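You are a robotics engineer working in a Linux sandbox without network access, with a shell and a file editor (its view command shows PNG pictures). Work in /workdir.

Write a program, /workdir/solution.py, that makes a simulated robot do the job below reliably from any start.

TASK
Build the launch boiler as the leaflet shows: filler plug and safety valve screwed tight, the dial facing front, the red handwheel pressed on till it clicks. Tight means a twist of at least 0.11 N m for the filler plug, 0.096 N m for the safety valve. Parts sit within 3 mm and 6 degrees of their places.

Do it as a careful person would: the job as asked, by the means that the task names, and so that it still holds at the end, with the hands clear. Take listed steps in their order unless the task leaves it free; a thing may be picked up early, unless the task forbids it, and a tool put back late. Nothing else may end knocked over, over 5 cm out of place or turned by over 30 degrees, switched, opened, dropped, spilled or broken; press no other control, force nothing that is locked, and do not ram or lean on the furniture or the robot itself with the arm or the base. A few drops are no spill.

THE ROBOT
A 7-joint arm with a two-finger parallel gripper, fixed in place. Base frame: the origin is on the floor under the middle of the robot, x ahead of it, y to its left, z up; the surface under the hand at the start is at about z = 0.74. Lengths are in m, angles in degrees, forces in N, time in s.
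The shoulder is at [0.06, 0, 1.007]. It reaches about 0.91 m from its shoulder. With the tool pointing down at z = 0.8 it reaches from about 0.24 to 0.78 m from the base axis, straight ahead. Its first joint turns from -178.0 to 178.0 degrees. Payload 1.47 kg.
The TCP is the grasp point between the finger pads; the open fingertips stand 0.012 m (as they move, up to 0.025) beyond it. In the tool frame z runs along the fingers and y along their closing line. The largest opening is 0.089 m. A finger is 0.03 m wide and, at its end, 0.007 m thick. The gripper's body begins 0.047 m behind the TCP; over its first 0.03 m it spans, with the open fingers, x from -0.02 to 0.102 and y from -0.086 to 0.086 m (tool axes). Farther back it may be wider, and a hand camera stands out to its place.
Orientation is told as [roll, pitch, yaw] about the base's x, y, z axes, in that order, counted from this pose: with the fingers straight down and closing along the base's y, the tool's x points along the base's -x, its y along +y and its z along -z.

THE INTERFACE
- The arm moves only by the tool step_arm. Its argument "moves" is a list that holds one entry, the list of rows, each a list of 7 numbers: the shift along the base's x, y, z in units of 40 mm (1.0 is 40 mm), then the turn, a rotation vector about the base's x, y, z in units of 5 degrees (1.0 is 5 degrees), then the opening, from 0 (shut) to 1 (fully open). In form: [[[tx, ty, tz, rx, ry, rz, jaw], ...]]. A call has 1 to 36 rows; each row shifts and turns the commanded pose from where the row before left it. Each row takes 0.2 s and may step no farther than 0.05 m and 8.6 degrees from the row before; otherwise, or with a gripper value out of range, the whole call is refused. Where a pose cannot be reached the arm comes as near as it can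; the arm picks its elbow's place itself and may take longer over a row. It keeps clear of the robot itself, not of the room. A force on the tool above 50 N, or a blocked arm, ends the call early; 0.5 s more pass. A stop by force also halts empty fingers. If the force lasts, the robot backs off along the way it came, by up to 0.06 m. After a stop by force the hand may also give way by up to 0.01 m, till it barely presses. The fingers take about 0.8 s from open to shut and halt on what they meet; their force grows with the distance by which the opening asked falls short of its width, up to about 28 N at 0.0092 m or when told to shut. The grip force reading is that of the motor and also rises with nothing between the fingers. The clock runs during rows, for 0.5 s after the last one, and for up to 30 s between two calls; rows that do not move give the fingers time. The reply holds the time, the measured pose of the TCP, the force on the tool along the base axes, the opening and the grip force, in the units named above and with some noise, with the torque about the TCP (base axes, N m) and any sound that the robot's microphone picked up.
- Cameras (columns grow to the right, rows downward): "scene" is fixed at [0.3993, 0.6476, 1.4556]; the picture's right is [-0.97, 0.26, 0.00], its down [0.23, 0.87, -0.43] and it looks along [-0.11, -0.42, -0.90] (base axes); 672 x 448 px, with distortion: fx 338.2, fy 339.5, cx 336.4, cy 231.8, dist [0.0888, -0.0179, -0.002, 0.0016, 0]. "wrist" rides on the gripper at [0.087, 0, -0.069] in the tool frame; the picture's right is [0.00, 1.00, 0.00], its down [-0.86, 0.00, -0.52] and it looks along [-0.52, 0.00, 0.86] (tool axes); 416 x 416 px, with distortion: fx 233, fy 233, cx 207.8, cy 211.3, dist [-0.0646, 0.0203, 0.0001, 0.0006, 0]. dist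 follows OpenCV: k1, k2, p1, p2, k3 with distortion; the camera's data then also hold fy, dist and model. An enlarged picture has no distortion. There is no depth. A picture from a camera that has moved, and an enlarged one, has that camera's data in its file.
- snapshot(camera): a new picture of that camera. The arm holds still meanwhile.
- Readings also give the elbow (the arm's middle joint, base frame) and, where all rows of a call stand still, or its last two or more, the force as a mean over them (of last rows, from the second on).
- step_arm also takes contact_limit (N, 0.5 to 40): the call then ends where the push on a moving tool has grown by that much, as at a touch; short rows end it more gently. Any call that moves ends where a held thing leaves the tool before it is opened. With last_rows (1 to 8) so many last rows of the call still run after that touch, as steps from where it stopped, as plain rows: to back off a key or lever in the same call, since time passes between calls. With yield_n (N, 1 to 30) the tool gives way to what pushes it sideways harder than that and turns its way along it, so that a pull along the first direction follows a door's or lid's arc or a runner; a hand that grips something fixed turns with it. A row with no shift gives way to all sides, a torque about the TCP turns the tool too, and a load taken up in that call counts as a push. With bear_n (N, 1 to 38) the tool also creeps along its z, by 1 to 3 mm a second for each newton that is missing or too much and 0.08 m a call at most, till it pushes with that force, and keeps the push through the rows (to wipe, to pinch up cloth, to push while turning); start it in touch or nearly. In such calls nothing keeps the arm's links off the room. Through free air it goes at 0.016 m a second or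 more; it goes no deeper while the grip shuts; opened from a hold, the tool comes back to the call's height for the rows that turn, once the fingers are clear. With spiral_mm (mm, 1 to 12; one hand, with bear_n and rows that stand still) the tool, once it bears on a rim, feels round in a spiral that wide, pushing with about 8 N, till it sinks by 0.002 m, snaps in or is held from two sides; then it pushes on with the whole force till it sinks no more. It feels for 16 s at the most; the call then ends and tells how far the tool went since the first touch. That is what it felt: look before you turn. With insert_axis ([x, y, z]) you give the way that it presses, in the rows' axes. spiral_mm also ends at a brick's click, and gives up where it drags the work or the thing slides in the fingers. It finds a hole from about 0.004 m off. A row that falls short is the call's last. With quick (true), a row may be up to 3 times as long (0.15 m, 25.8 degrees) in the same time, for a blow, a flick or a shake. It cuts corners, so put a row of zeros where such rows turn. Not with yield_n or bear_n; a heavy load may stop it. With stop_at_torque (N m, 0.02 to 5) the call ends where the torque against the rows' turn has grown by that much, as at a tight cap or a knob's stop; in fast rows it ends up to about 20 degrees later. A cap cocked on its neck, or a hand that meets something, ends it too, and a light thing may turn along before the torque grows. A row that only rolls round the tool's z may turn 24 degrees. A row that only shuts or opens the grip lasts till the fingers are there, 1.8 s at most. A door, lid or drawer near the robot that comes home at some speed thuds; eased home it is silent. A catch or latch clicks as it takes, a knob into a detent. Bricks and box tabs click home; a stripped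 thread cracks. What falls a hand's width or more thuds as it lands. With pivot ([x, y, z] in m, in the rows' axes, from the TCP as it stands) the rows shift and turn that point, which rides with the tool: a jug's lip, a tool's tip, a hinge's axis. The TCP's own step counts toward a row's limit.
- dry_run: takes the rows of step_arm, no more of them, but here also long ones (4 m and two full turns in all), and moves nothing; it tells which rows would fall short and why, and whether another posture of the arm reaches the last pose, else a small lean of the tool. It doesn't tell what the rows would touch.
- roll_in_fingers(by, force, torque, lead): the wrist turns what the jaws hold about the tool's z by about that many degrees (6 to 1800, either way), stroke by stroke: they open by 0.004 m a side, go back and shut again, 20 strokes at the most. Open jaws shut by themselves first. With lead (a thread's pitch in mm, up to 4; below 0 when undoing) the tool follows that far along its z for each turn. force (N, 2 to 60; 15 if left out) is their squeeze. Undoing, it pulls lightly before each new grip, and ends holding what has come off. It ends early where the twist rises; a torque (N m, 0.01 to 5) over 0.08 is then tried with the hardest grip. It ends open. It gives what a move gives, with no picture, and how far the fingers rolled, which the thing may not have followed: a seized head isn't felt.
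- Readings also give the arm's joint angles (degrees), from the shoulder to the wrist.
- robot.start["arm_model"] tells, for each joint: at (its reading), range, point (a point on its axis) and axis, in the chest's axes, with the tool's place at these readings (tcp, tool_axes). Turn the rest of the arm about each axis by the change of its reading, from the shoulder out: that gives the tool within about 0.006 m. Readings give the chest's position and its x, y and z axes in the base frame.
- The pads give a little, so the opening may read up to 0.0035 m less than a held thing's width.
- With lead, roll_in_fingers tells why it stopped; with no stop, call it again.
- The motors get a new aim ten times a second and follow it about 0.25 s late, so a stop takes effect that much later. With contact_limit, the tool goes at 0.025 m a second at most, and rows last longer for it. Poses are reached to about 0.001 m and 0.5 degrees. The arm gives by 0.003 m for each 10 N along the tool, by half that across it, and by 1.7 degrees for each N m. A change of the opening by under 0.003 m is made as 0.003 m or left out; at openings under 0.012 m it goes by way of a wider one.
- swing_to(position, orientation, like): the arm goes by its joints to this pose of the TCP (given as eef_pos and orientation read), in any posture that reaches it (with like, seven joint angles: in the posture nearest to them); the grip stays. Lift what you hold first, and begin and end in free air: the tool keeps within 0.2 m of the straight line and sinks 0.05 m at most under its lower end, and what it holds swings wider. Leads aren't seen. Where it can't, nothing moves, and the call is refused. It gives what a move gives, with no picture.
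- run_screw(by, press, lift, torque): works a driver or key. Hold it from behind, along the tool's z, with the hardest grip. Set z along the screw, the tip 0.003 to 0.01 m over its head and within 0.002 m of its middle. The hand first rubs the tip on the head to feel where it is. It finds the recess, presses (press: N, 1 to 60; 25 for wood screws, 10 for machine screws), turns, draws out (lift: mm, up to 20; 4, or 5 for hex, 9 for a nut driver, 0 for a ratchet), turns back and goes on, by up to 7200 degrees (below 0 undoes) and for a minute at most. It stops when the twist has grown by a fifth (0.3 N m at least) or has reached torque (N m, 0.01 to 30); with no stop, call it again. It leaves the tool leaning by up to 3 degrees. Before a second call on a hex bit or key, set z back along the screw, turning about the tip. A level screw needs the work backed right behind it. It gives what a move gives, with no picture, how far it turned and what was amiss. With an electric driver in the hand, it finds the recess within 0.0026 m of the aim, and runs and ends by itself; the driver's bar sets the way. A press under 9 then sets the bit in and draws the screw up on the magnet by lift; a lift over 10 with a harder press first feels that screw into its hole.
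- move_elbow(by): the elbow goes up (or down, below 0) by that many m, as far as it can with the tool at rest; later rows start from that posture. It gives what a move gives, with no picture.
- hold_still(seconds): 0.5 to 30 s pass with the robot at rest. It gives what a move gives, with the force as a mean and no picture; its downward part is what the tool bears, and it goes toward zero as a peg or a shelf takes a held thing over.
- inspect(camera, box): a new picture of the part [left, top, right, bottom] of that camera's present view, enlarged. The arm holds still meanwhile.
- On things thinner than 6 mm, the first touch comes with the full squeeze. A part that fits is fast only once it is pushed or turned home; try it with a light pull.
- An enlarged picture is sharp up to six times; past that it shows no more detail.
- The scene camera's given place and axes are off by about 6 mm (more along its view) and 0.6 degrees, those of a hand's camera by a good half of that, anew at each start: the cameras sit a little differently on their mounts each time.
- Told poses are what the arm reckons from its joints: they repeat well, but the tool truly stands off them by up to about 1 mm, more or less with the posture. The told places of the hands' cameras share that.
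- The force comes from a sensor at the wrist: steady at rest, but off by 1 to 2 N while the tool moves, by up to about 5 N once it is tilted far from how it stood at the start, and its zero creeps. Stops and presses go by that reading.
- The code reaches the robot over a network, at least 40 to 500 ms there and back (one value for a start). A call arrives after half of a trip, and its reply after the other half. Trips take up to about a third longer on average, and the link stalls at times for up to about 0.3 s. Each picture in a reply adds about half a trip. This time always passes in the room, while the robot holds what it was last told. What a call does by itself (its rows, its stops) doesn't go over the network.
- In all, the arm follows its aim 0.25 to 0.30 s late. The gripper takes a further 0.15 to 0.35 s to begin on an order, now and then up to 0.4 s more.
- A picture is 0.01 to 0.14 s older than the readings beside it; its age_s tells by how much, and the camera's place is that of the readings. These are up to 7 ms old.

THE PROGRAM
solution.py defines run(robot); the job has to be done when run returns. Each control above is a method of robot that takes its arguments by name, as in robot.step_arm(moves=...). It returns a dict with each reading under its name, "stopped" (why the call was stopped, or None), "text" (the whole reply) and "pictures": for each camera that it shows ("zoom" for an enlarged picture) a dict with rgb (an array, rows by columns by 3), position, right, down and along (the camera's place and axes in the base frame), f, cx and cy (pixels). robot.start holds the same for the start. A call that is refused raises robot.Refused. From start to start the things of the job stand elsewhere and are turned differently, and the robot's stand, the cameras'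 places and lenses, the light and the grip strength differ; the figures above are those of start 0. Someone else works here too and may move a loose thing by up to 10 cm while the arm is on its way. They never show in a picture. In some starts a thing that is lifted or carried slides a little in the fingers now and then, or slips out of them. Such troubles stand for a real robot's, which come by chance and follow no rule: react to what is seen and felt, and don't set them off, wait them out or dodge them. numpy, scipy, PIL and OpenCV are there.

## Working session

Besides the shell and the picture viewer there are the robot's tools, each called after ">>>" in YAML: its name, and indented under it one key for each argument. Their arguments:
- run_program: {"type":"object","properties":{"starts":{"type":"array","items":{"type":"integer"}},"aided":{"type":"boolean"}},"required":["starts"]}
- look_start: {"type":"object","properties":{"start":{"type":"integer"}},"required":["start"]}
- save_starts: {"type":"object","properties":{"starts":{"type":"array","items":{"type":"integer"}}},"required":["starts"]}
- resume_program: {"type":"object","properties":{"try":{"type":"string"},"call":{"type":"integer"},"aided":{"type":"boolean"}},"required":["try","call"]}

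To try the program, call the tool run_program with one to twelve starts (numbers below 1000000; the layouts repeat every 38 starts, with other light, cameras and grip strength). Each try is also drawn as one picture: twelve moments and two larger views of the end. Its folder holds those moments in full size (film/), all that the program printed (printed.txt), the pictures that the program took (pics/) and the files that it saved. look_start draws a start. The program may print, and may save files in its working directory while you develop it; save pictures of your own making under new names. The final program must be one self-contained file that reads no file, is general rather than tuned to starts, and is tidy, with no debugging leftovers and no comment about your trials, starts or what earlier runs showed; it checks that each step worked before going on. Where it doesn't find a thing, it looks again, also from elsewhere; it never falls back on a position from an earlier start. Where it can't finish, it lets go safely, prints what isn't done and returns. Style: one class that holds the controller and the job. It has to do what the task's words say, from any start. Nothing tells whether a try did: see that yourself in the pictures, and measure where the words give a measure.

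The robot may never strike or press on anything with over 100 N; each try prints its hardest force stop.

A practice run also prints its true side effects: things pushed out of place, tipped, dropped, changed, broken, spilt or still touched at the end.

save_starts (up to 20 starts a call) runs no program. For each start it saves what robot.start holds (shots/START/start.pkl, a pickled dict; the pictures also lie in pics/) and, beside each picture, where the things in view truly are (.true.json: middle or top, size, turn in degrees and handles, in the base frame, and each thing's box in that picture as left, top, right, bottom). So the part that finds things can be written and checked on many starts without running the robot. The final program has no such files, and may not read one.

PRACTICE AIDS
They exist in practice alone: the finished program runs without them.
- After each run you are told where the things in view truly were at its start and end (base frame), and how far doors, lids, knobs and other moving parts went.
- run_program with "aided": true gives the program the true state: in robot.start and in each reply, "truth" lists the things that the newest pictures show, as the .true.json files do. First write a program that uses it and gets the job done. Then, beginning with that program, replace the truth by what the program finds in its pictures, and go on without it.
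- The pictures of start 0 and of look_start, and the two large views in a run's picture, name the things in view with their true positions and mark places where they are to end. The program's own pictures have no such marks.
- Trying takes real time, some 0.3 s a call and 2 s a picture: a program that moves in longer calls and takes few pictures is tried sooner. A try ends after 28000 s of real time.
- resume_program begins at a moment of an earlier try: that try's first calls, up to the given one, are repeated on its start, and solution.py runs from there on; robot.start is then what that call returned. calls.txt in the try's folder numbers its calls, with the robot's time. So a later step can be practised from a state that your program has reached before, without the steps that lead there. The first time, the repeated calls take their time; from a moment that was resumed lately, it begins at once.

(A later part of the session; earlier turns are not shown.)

View /workdir/v/a.png

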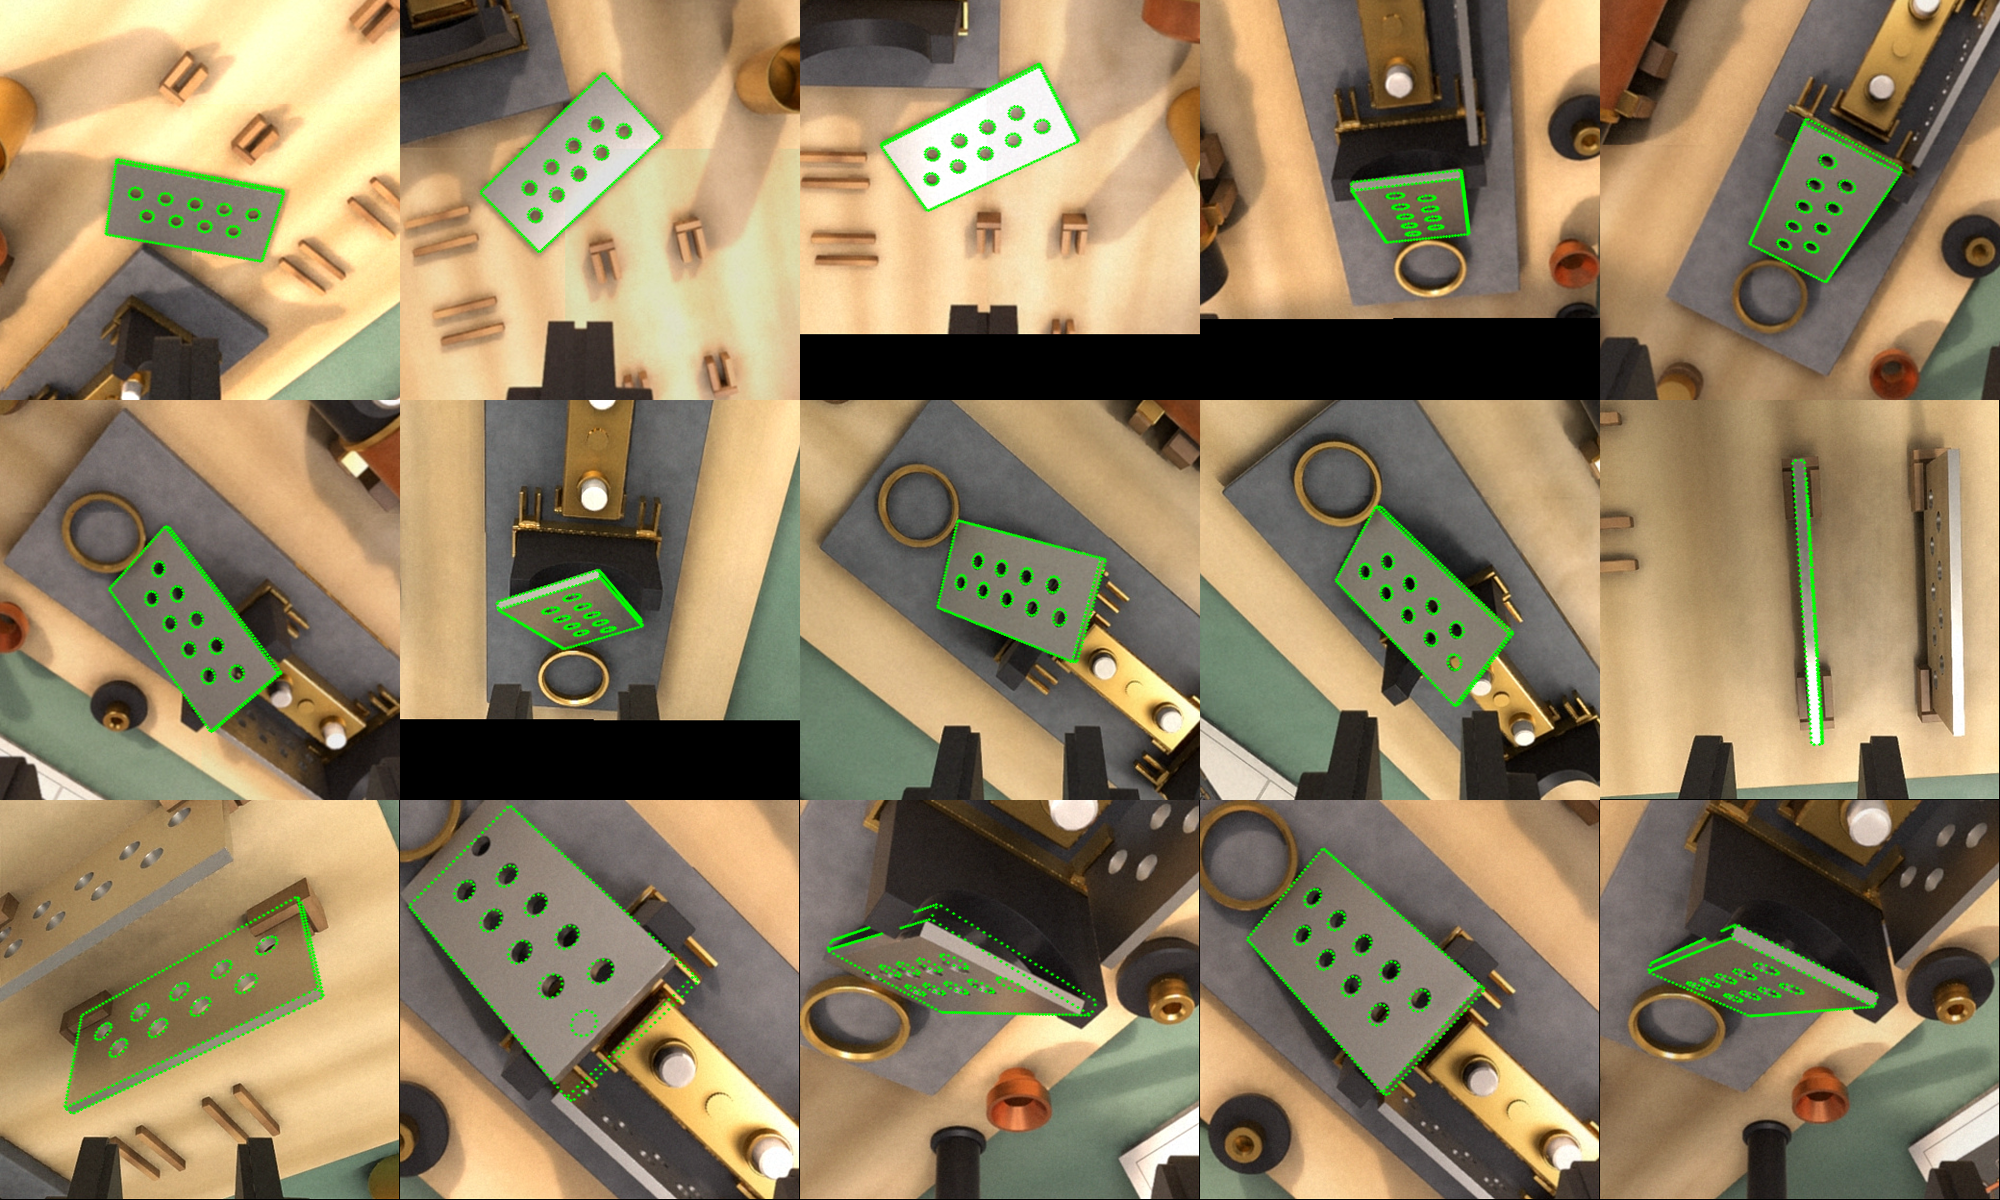

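```bash
cd /workdir && ls && wc -l src/*.py dev/*.py && cat src/37_search.py
```

```text
col.pkl
det_0.pkl
det_10.pkl
det_17.pkl
det_2.pkl
det_20.pkl
det_27.pkl
det_3.pkl
det_32.pkl
det_35.pkl
det_4.pkl
det_5.pkl
det_7.pkl
dev
dv.py
ed.py
fails1.pkl
hole.py
lab.pkl
lens007.pkl
lens009.pkl
lg.sh
m1.py
m10.py
m11.py
m12.py
m13.py
m2.py
m3.py
m4.py
m5.py
m6.py
m7.py
m8.py
m9.py
mk.sh
mont.py
obs.pkl
off.py
p1.py
p2.py
pics
runs
shots
slips.py
solution.py
src
src_018
src_019
src_020
st.py
start0
t1.py
t10.py
t11.py
t12.py
t13.py
t14.py
t15.py
t16.py
t17.py
t18.py
t19.py
t2.py
t20.py
t21.py
t22.py
t23.py
t24.py
t25.py
t26.py
t27.py
t28.py
t29.py
t3.py
t30.py
t31.py
t32.py
t33.py
t34.py
t35.py
t36.py
t37.py
t38.py
t4.py
t5.py
t6.py
t7.py
t8.py
t9.py
tab.py
tab2.py
v
   211 src/10_geometry.py
   197 src/20_kit.py
   167 src/25_robot.py
   191 src/30_vision.py
    73 src/35_finding.py
   305 src/37_search.py
  1014 src/50_control.py
    93 dev/base.py
    21 dev/e1.py
    41 dev/e2.py
    29 dev/e3.py
    26 dev/e4.py
    57 dev/keep.py
    24 dev/resume.py
     4 dev/run_all.py
    17 dev/run_close.py
     9 dev/run_survey.py
    35 dev/x1.py
    14 dev/x2.py
  2528 total


def sphere(count):
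    k = np.arange(count) + 0.5
    z, a = 1 - 2 * k / count, k * np.pi * (3 - 5 ** 0.5)
    return np.c_[np.sqrt(1 - z * z) * np.cos(a), np.sqrt(1 - z * z) * np.sin(a), z]


SIGHTS = sphere(300)
PAINTS = ('brass', 'copper', 'black', 'white', 'red', 'steel')


@lru_cache(None)
def attitudes(kind):
    """The turns in which a loose part is looked for."""
    if not KINDS[kind].round:
        on_edges = [turn(axis, a)[:3, :3] @ up for axis, up in ((X, Z), (Y, Z), (Z, X)) for a in range(0, 360, 15)]
        ups = [*np.unique(np.round(on_edges, 6), axis=0), *(up for up in sphere(70) if min(abs(up)) > 0.16)]
        yaws = range(0, 360, 15) if kind == 'dial' else range(0, 360 if kind == 'barrel' else 180, 9)
        return np.array([(turn(Z, yaw) @ swing(up, Z))[:3, :3] for up in ups for yaw in yaws])
    level = [turn(Z, a)[:3, 0] for a in range(0, 360, 10)]
    return np.array([swing(Z, axis)[:3, :3] for axis in (Z, -Z, *level, *sphere(170))])


@lru_cache(None)
def template(kind, sight):
    """Edge points, their tangents, skin points and their paints, as a part shows them from one side."""
    shape = SHAPES[kind]
    eye = shape.middle + 400 * SIGHTS[sight]
    points, tangents = visible_edges(shape, eye)
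    facing = np.flatnonzero(shape.skin_normals @ SIGHTS[sight] > 0.35)
    facing = facing[np.linspace(0, len(facing) - 1, 120).astype(int)]
    facing = facing[~hidden(shape, eye, shape.skin[facing])]
    facing = facing[np.linspace(0, len(facing) - 1, 30).astype(int)]
    some = np.linspace(0, len(points) - 1, 70).astype(int)
    return (points[some] - shape.middle, tangents[some], shape.skin[facing] - shape.middle,
            np.array([PAINTS.index(paint) for paint in shape.skin_paints[facing]]))


def patch_about(view, centre, half=110, scale=0.8):
    """A cut-out that faces the centre: the strength of its edges in eight directions, and its paints."""
    sight = unit(view.T[:3, 3] - centre)
    right = unit(np.cross(sight, view.T[:3, 1]))
    axes = np.array([right, np.cross(right, sight)])
    steps = np.arange(-half, half + 1) * scale
    pixels = project(view, centre + np.stack(np.meshgrid(steps, steps), -1) @ axes)
    tones, seen = sample(view.tones, pixels), sample(open_pixels(view), pixels)
    gx, gy = (cv2.Sobel(tones, -1, *order, scale=0.25) for order in ((1, 0), (0, 1)))
    a, b = (gx * gx - gy * gy).sum(2), 2 * (gx * gy).sum(2)
    strength = np.hypot(a, b) ** 0.5
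    merit = seen * strength ** 2 / (strength ** 2 + 0.1 ** 2) * (strength > 0.6 * cv2.dilate(strength, np.ones((3, 3))))
    normal = np.arctan2(b, a)
    edges = [merit * np.maximum(0, -np.cos(normal - k * np.pi / 4)) ** 2 for k in range(8)]
    return SimpleNamespace(sight=sight, axes=axes / scale, half=half, scale=scale, edges=np.array(edges, np.float32),
                           paints=sample(view.paints, pixels).transpose(2, 0, 1) * seen)


def search(kind, centre, lifts, patches, count):
    """The best few poses of a part near the centre, with its lowest point at one of the given heights."""
    shape, turns = SHAPES[kind], attitudes(kind)
    step = max(1.6, shape.reach / 11)
    grid = np.arange(-6, 7) * step
    shifts = np.array([(x, y, z - centre[2]) for x in grid for y in grid for z in lifts if np.hypot(x, y) < 6.3 * step])
    stand = -((shape.cloud[::3] - shape.middle) @ turns[:, 2].T).min(0)
    total = 0
    for patch in patches:
        size, blur = 2 * patch.half + 1, 2 * round(0.4 * step / patch.scale) + 1
        maps = np.array([cv2.blur(cv2.dilate(e, np.ones((blur, blur))), (blur, blur)) for e in patch.edges] + list(patch.paints))
        seen = [template(kind, sight) for sight in ((patch.sight @ turns) @ SIGHTS.T).argmax(1)]
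        points, tangents, skin, paints = (np.array(one) for one in zip(*seen))
        flat = np.einsum('ij,njk->nki', patch.axes, turns)
        along = tangents @ flat
        layers = np.c_[np.rint(np.arctan2(along[..., 1], along[..., 0]) * 8 / np.pi).astype(int) % 8, 8 + paints]
        pixels = np.concatenate([points, skin], 1) @ flat + stand[:, None, None] * patch.axes[:, 2] + patch.half
        index = layers * size * size + np.rint(pixels).astype(int) @ (1, size)
        offsets = np.rint(shifts @ patch.axes.T).astype(int) @ (1, size)
        maps = packed(maps)
        values = np.array([maps.take(row[:, None] + offsets, mode='clip') for row in index])
        total = total + values[:, :70].mean(1, dtype=np.float32) + 0.5 * values[:, 70:].mean(1, dtype=np.float32)
    found, best = [], total.max(1)
    for _ in range(count):
        n = best.argmax()
        middle = centre + shifts[total[n].argmax()] + Z * stand[n]
        found.append((best[n] / 255 / len(patches), pose(middle, turns[n]) @ pose(-shape.middle)))
        alike = turns[:, :, 2] @ turns[n][:, 2] > 0.88
        if not KINDS[kind].round:
            alike &= turns[:, :, 0] @ turns[n][:, 0] > 0.88
        best[alike] = 0
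    return found


def wood_tone(views, board):
    """The board's colour, against which all other colours are judged."""
    spots = moved(board, [(x, y, 0) for x in range(-320, 410, 8) for y in range(-195, 105, 8)])
    tones = np.vstack([sample(view.tones, project(view, spots[in_sight(view, spots)])[None])[0] for view in views])
    return np.median(tones[tones[:, 0] > np.median(tones[:, 0]) - 0.15], axis=0)


def paint_maps(view, wood):
    """How much each pixel looks like each of the PAINTS."""
    light, red, yellow = tints(view, wood)
    not_green, scarlet = expit((red + 0.32) / 0.03), expit((red - 2 * yellow - 0.8) / 0.1)
    return np.dstack([packed(expit((yellow - 0.15) / 0.04) * expit((yellow + 0.15 - red) / 0.05)),
                      packed(expit((red - 0.25) / 0.05) * expit((red - yellow - 0.08) / 0.05) * (1 - scarlet)),
                      packed(expit((-0.68 - light) / 0.08) * expit((0.02 - yellow) / 0.04) * not_green),
                      packed(expit((-0.13 - yellow) / 0.035) * expit((light + 0.12) / 0.08) * not_green),
                      packed(scarlet), packed(np.full_like(light, 0.6))])


def paint_layers(views, frame, xs, ys):
    """At a few heights over the frame, how well the views agree on each paint."""
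    layers = {}
    for height in (-5, 7, 19):
        total, count = 0, 0
        for view in views:
            shares, seen = top_view(view, frame @ shift(z=height), xs, ys, view.paints, view.open)
            eye = moved(inverse(frame), view.T[:3, 3])
            weight = np.float32(seen * view.f ** 2 / ((xs - eye[0]) ** 2 + (ys[:, None] - eye[1]) ** 2 + eye[2] ** 2))[..., None]
            total, count = total + weight * np.log(shares + 0.08), count + weight
        layers[height] = np.exp((total - 0.75) / (count + 0.3)) - 0.08
    return layers


def blobs(layers, xs, ys, kind):
    """The places, best first, at which a patch of the part's paint and size stands out."""
    size = max(3.5, SHAPES[kind].reach / 4) / (xs[1] - xs[0])
    planes = [layer[..., PAINTS.index(KINDS[kind].paint)] for layer in layers.values()]
    peaks = np.array([cv2.GaussianBlur(p, (0, 0), size) - 0.8 * cv2.GaussianBlur(p, (0, 0), 2 * size + 7) for p in planes])
    best = peaks.max(0)
    rows, columns = np.nonzero((best > 0.02) & (best >= cv2.dilate(best, np.ones((9, 9)))))
    return np.c_[xs[columns], ys[rows], np.array(list(layers))[peaks.argmax(0)[rows, columns]]][np.argsort(-best[rows, columns])]


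def paint_match(shape, T, view):
    """How well the model's paints agree with the picture, and how much of them lies just outside its outline."""
    eye = moved(inverse(T), view.T[:3, 3])
    front = np.flatnonzero(np.einsum('ij,ij->i', shape.normals, shape.faces[:, 0] - eye) < 0)
    front = front[np.argsort(-np.linalg.norm(shape.faces[front].mean(1) - eye, axis=1))]
    scale = np.linalg.norm(eye - shape.middle) / view.f / 0.5
    corners = project(view, moved(T, shape.faces[front])) * scale
    low = corners.min((0, 1)) - 12
    labels = np.full(np.ceil(corners.max((0, 1)) + 12 - low).astype(int)[::-1], 255, np.uint8)
    for face, paint in zip(np.rint(corners - low).astype(np.int32), shape.paints[front]):
        cv2.fillConvexPoly(labels, face, PAINTS.index(paint))
    pixels = (np.stack(np.meshgrid(*map(np.arange, labels.shape[::-1])), -1) + low) / scale
    paints, seen = sample(view.paints, pixels), sample(open_pixels(view), pixels) > 0.9
    away = cv2.distanceTransform((labels == 255).astype(np.uint8), cv2.DIST_L2, 3)
    inside, round_it = seen & (away == 0), seen & (away > 3) & (away < 9)
    if inside.sum() < 30 or round_it.sum() < 30:
        return None
    return paints[inside, labels[inside]].mean(), paints[round_it, np.bincount(labels[inside]).argmax()].mean()


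def hole_match(shape, T, view):
    """A shield mirrors what is round it and is known by its holes: how well they show, and how well those of one upside down."""
    on_rims = cKDTree(HOLES).query(shape.points)[0] < 5
    rims = SimpleNamespace(**{**vars(shape), 'rounds': [], 'points': shape.points[on_rims], 'tangents': shape.tangents[on_rims]})
    support, count = edge_support(rims, T, [view])
    if count < 40 or abs(unit(view.T[:3, 3] - moved(T, shape.middle)) @ T[:3, 1]) < 0.28:
        return None
    return support, 0.12 + edge_support(rims, T @ about(shape.middle, turn(Y, 180)), [view])[0]


def rate(kind, T, views):
    """How well a pose explains the views: the share of edges found, the paints, and the worth of it all."""
    shape = SHAPES[kind]
    support, count = edge_support(shape, T, views)
    match = hole_match if kind == 'shield' else paint_match
    matches = [m for m in (match(shape, T, view) for view in views) if m is not None]
    inside, outside = np.mean(matches, axis=0) if matches else (0, 0)
    worth = max(0, support - 0.3) * count / len(views) * (inside - outside + 0.1)
    return SimpleNamespace(kind=kind, T=T, views=views, support=support, inside=inside, outside=outside, worth=worth)


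def has_its_paint(one, margin):
    """Whether a rated pose stands out by the part's paint."""
    return one.inside > max(0.35, one.outside + margin)


def fitted(kind, T, views, *how, **options):
    """The rated result of a fit; the views themselves stay as they are."""
    views = [SimpleNamespace(**vars(view)) for view in views]
    return rate(kind, fit(SHAPES[kind], T, views, *how, **options), views)


def best_views(views, centre, count=3):
    corners = centre + np.array([(0, 0, 0), (20, 20, 10), (-20, 20, 10), (20, -20, 10), (-20, -20, 10)])
    clear = [view for view in views if in_sight(view, corners).sum() >= 4]
    return sorted(clear, key=lambda view: np.linalg.norm(view.T[:3, 3] - centre) / view.f)[:count]


def about_middle(kind, T, step):
    return T @ about(SHAPES[kind].middle, step)


def polished(kind, T, views, reaches=(3, 2, 1.2, 0.7)):
    """The best of the fits that start from the pose, from its mirror poses and from poses a little off."""
    shape = SHAPES[kind]
    along = np.eye(3)[(shape.high - shape.low).argmax()] * shape.reach / 7
    steps = [np.eye(4), turn(X, 180), pose(along), pose(-along), swing(Z, T[2, :3] * np.sign(T[2, 2] + 1e-6))]
    steps += [turn(Z, a) for a in {'valve': (15, 30, 45), 'dial': (180,)}.get(kind, ())]
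    fits = [fitted(kind, about_middle(kind, T, step), views, (4, *reaches), (8, 8, 8, 15, 15, 15)) for step in steps]
    return max(fits, key=lambda one: one.worth)


def specks(view, blur):
    """Pixels at which a small patch of edges stands out from smooth ground, but not on shields that are known."""
    tones = cv2.GaussianBlur(view.tones / np.float32(PACKING[view.tones.dtype]), (0, 0), max(0.3, blur / 8))
    strength = sum((cv2.Sobel(tones, -1, *order, scale=max(1, blur / 5) / 4) ** 2).sum(2) for order in ((1, 0), (0, 1)))
    edges = strength / (strength + 0.09 ** 2)
    peaks = cv2.GaussianBlur(edges, (0, 0), blur) - cv2.GaussianBlur(edges, (0, 0), 1.7 * blur)
    free = open_pixels(view) & uncovered(view, [solid for solid in view.blockers if solid[0] is SHAPES['shield']], 1)
    tops = peaks >= cv2.dilate(peaks, np.ones((2 * round(blur) + 1,) * 2))
    return np.argwhere(tops & (peaks > 0.02) & (free > 0))[:, ::-1].astype(float)


def zigzags(points, blur):
    """The longest runs, of five to nine of the points, that go zigzag in even steps."""
    if len(points) < 9:
        return []
    tree, found, parts = cKDTree(points), [], set()
    runs = np.array([(a, b, c) for a, *near in tree.query(points, 8)[1] for b in near for c in near if b != c])
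    area = abs(np.linalg.det(points[runs[:, 1:]] - points[runs[:, :1]]))
    runs = runs[(area > 8 * blur ** 2) & (area < 110 * blur ** 2)]
    for length in range(4, 10):
        gaps, nearest = tree.query(points[runs[:, -1]] + points[runs[:, -2]] - points[runs[:, -3]])
        runs = np.c_[runs, nearest][gaps < 1.1 * blur]
        found += [tuple(run) for run in runs if length > 4 and run[0] < run[-1]]
        parts |= {tuple(part) for run in runs for part in (run[1:], run[:-1]) if length > 7}
    return [points[list(run)] for run in found if run not in parts]


def shield_guesses(view, level):
    """Poses of a shield at about the level whose holes would lie on specks of the picture, likeliest first."""
    distance = min(600, np.linalg.norm(onto_level(view, view.size / 2, level) - view.T[:3, 3]))
    camera, guesses = np.array([[view.f, 0, view.centre[0]], [0, view.f, view.centre[1]], [0, 0, 1]]), []
    for blur in np.array([2.2, 3.0]) * view.f / distance:
        for run in zigzags(specks(view, blur), blur):
            for first in range(len(HOLES) - len(run) + 1):
                solved = cv2.solvePnPGeneric(HOLES[first:first + len(run)], run, camera, None, flags=cv2.SOLVEPNP_IPPE)
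                guesses += [(len(run) - 5 * error[0] / blur, view.T @ pose(place.ravel(), cv2.Rodrigues(rotation)[0]))
                            for rotation, place, error in zip(*solved[1:]) if error[0] < 0.5 * blur]
    return [T for _, T in sorted(guesses, key=lambda one: -one[0]) if -50 < moved(T, HOLES[4])[2] - level < 100]


def shield_sightings(views, board):
    """Rated poses of a shield anywhere in the views, best first."""
    rated = []
    for view in views:
        singles = [fitted('shield', T, [view], (5, 3, 2, 1.2, 0.7), (12, 12, 12, 20, 8, 8))
                   for T in shield_guesses(view, board[2, 3] + 15)[:20]]
        for one in sorted(singles, key=lambda one: -one.worth)[:2]:
            others = [other for other in best_views(views, moved(one.T, HOLES[4])) if other is not view]
            rated.append(fitted('shield', one.T, [view] + others, (3, 2, 1.2, 0.7)))
    return sorted(rated, key=lambda one: -one.worth)


def sightings(kind, places, views, board):
    """Rated poses of a part near the places, best first."""
    if kind == 'shield':
        return shield_sightings(views, board)
    rough = []
    for place in places:
        own = best_views(views, place)
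        if len(own) > 1:
            patches = [patch_about(view, place) for view in own]
            spot = moved(inverse(board), place)
            by_bedplate = np.maximum(SHAPES['bedplate'].low - spot, spot - SHAPES['bedplate'].high)[:2].max() < 25
            lifts = board[2, 3] + np.arange(-BOARD_THICKNESS, 29 if by_bedplate else 9, 4)
            found = search(kind, place, lifts, patches, 3 if len(places) > 1 else 8)
            rough += [(score + 0.3 * (rank == 0), T, own) for rank, (score, T) in enumerate(found)]
    rough.sort(key=lambda one: -one[0])
    rated = [fitted(kind, T, own, (5, 3, 2, 1.2, 0.7), (6, 6, 6, 12, 12, 12)) for _, T, own in rough[:28]]
    return sorted(rated, key=lambda one: -one.worth)


def overlap(shape, T, other, other_T):
    """The share of a shape's skin that lies in another's bounds."""
    p = moved(inverse(other_T) @ T, shape.skin)
    return ((p > other.low) & (p < other.high)).all(1).mean()


def find_parts(kinds, views, board, xs, ys, known):
    """Finds as many of the parts as the views show, the most telling ones first."""
    kinds, found = list(kinds), []
    for least in (0.5, 0.42):
        solids = known + [(SHAPES[one.kind], one.T) for one in found]
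        masked = [SimpleNamespace(**{**vars(view), 'open': uncovered(view, solids, 3) & open_pixels(view)}) for view in views]
        layers = paint_layers(masked, board, xs, ys)
        candidates = [one for kind in set(kinds)
                      for one in sightings(kind, moved(board, blobs(layers, xs, ys, kind)[:KINDS[kind].rivals]), views, board)]
        for one in sorted(candidates, key=lambda one: -one.worth):
            shape = SHAPES[one.kind]
            taken = [(SHAPES[other.kind], other.T) for other in found] + [solid for solid in known if solid[0] is shape]
            if one.kind in kinds and has_its_paint(one, 0.1) and not any(
                    max(overlap(shape, one.T, *other), overlap(*other, shape, one.T)) > 0.25 for other in taken):
                one = max(one, polished(one.kind, one.T, one.views), key=lambda one: one.worth)
                if one.support > least:
                    found.append(one)
                    kinds.remove(one.kind)
                    for view in views:
                        view.blockers.append((shape, one.T))
        if not kinds:
            break
    return found
```

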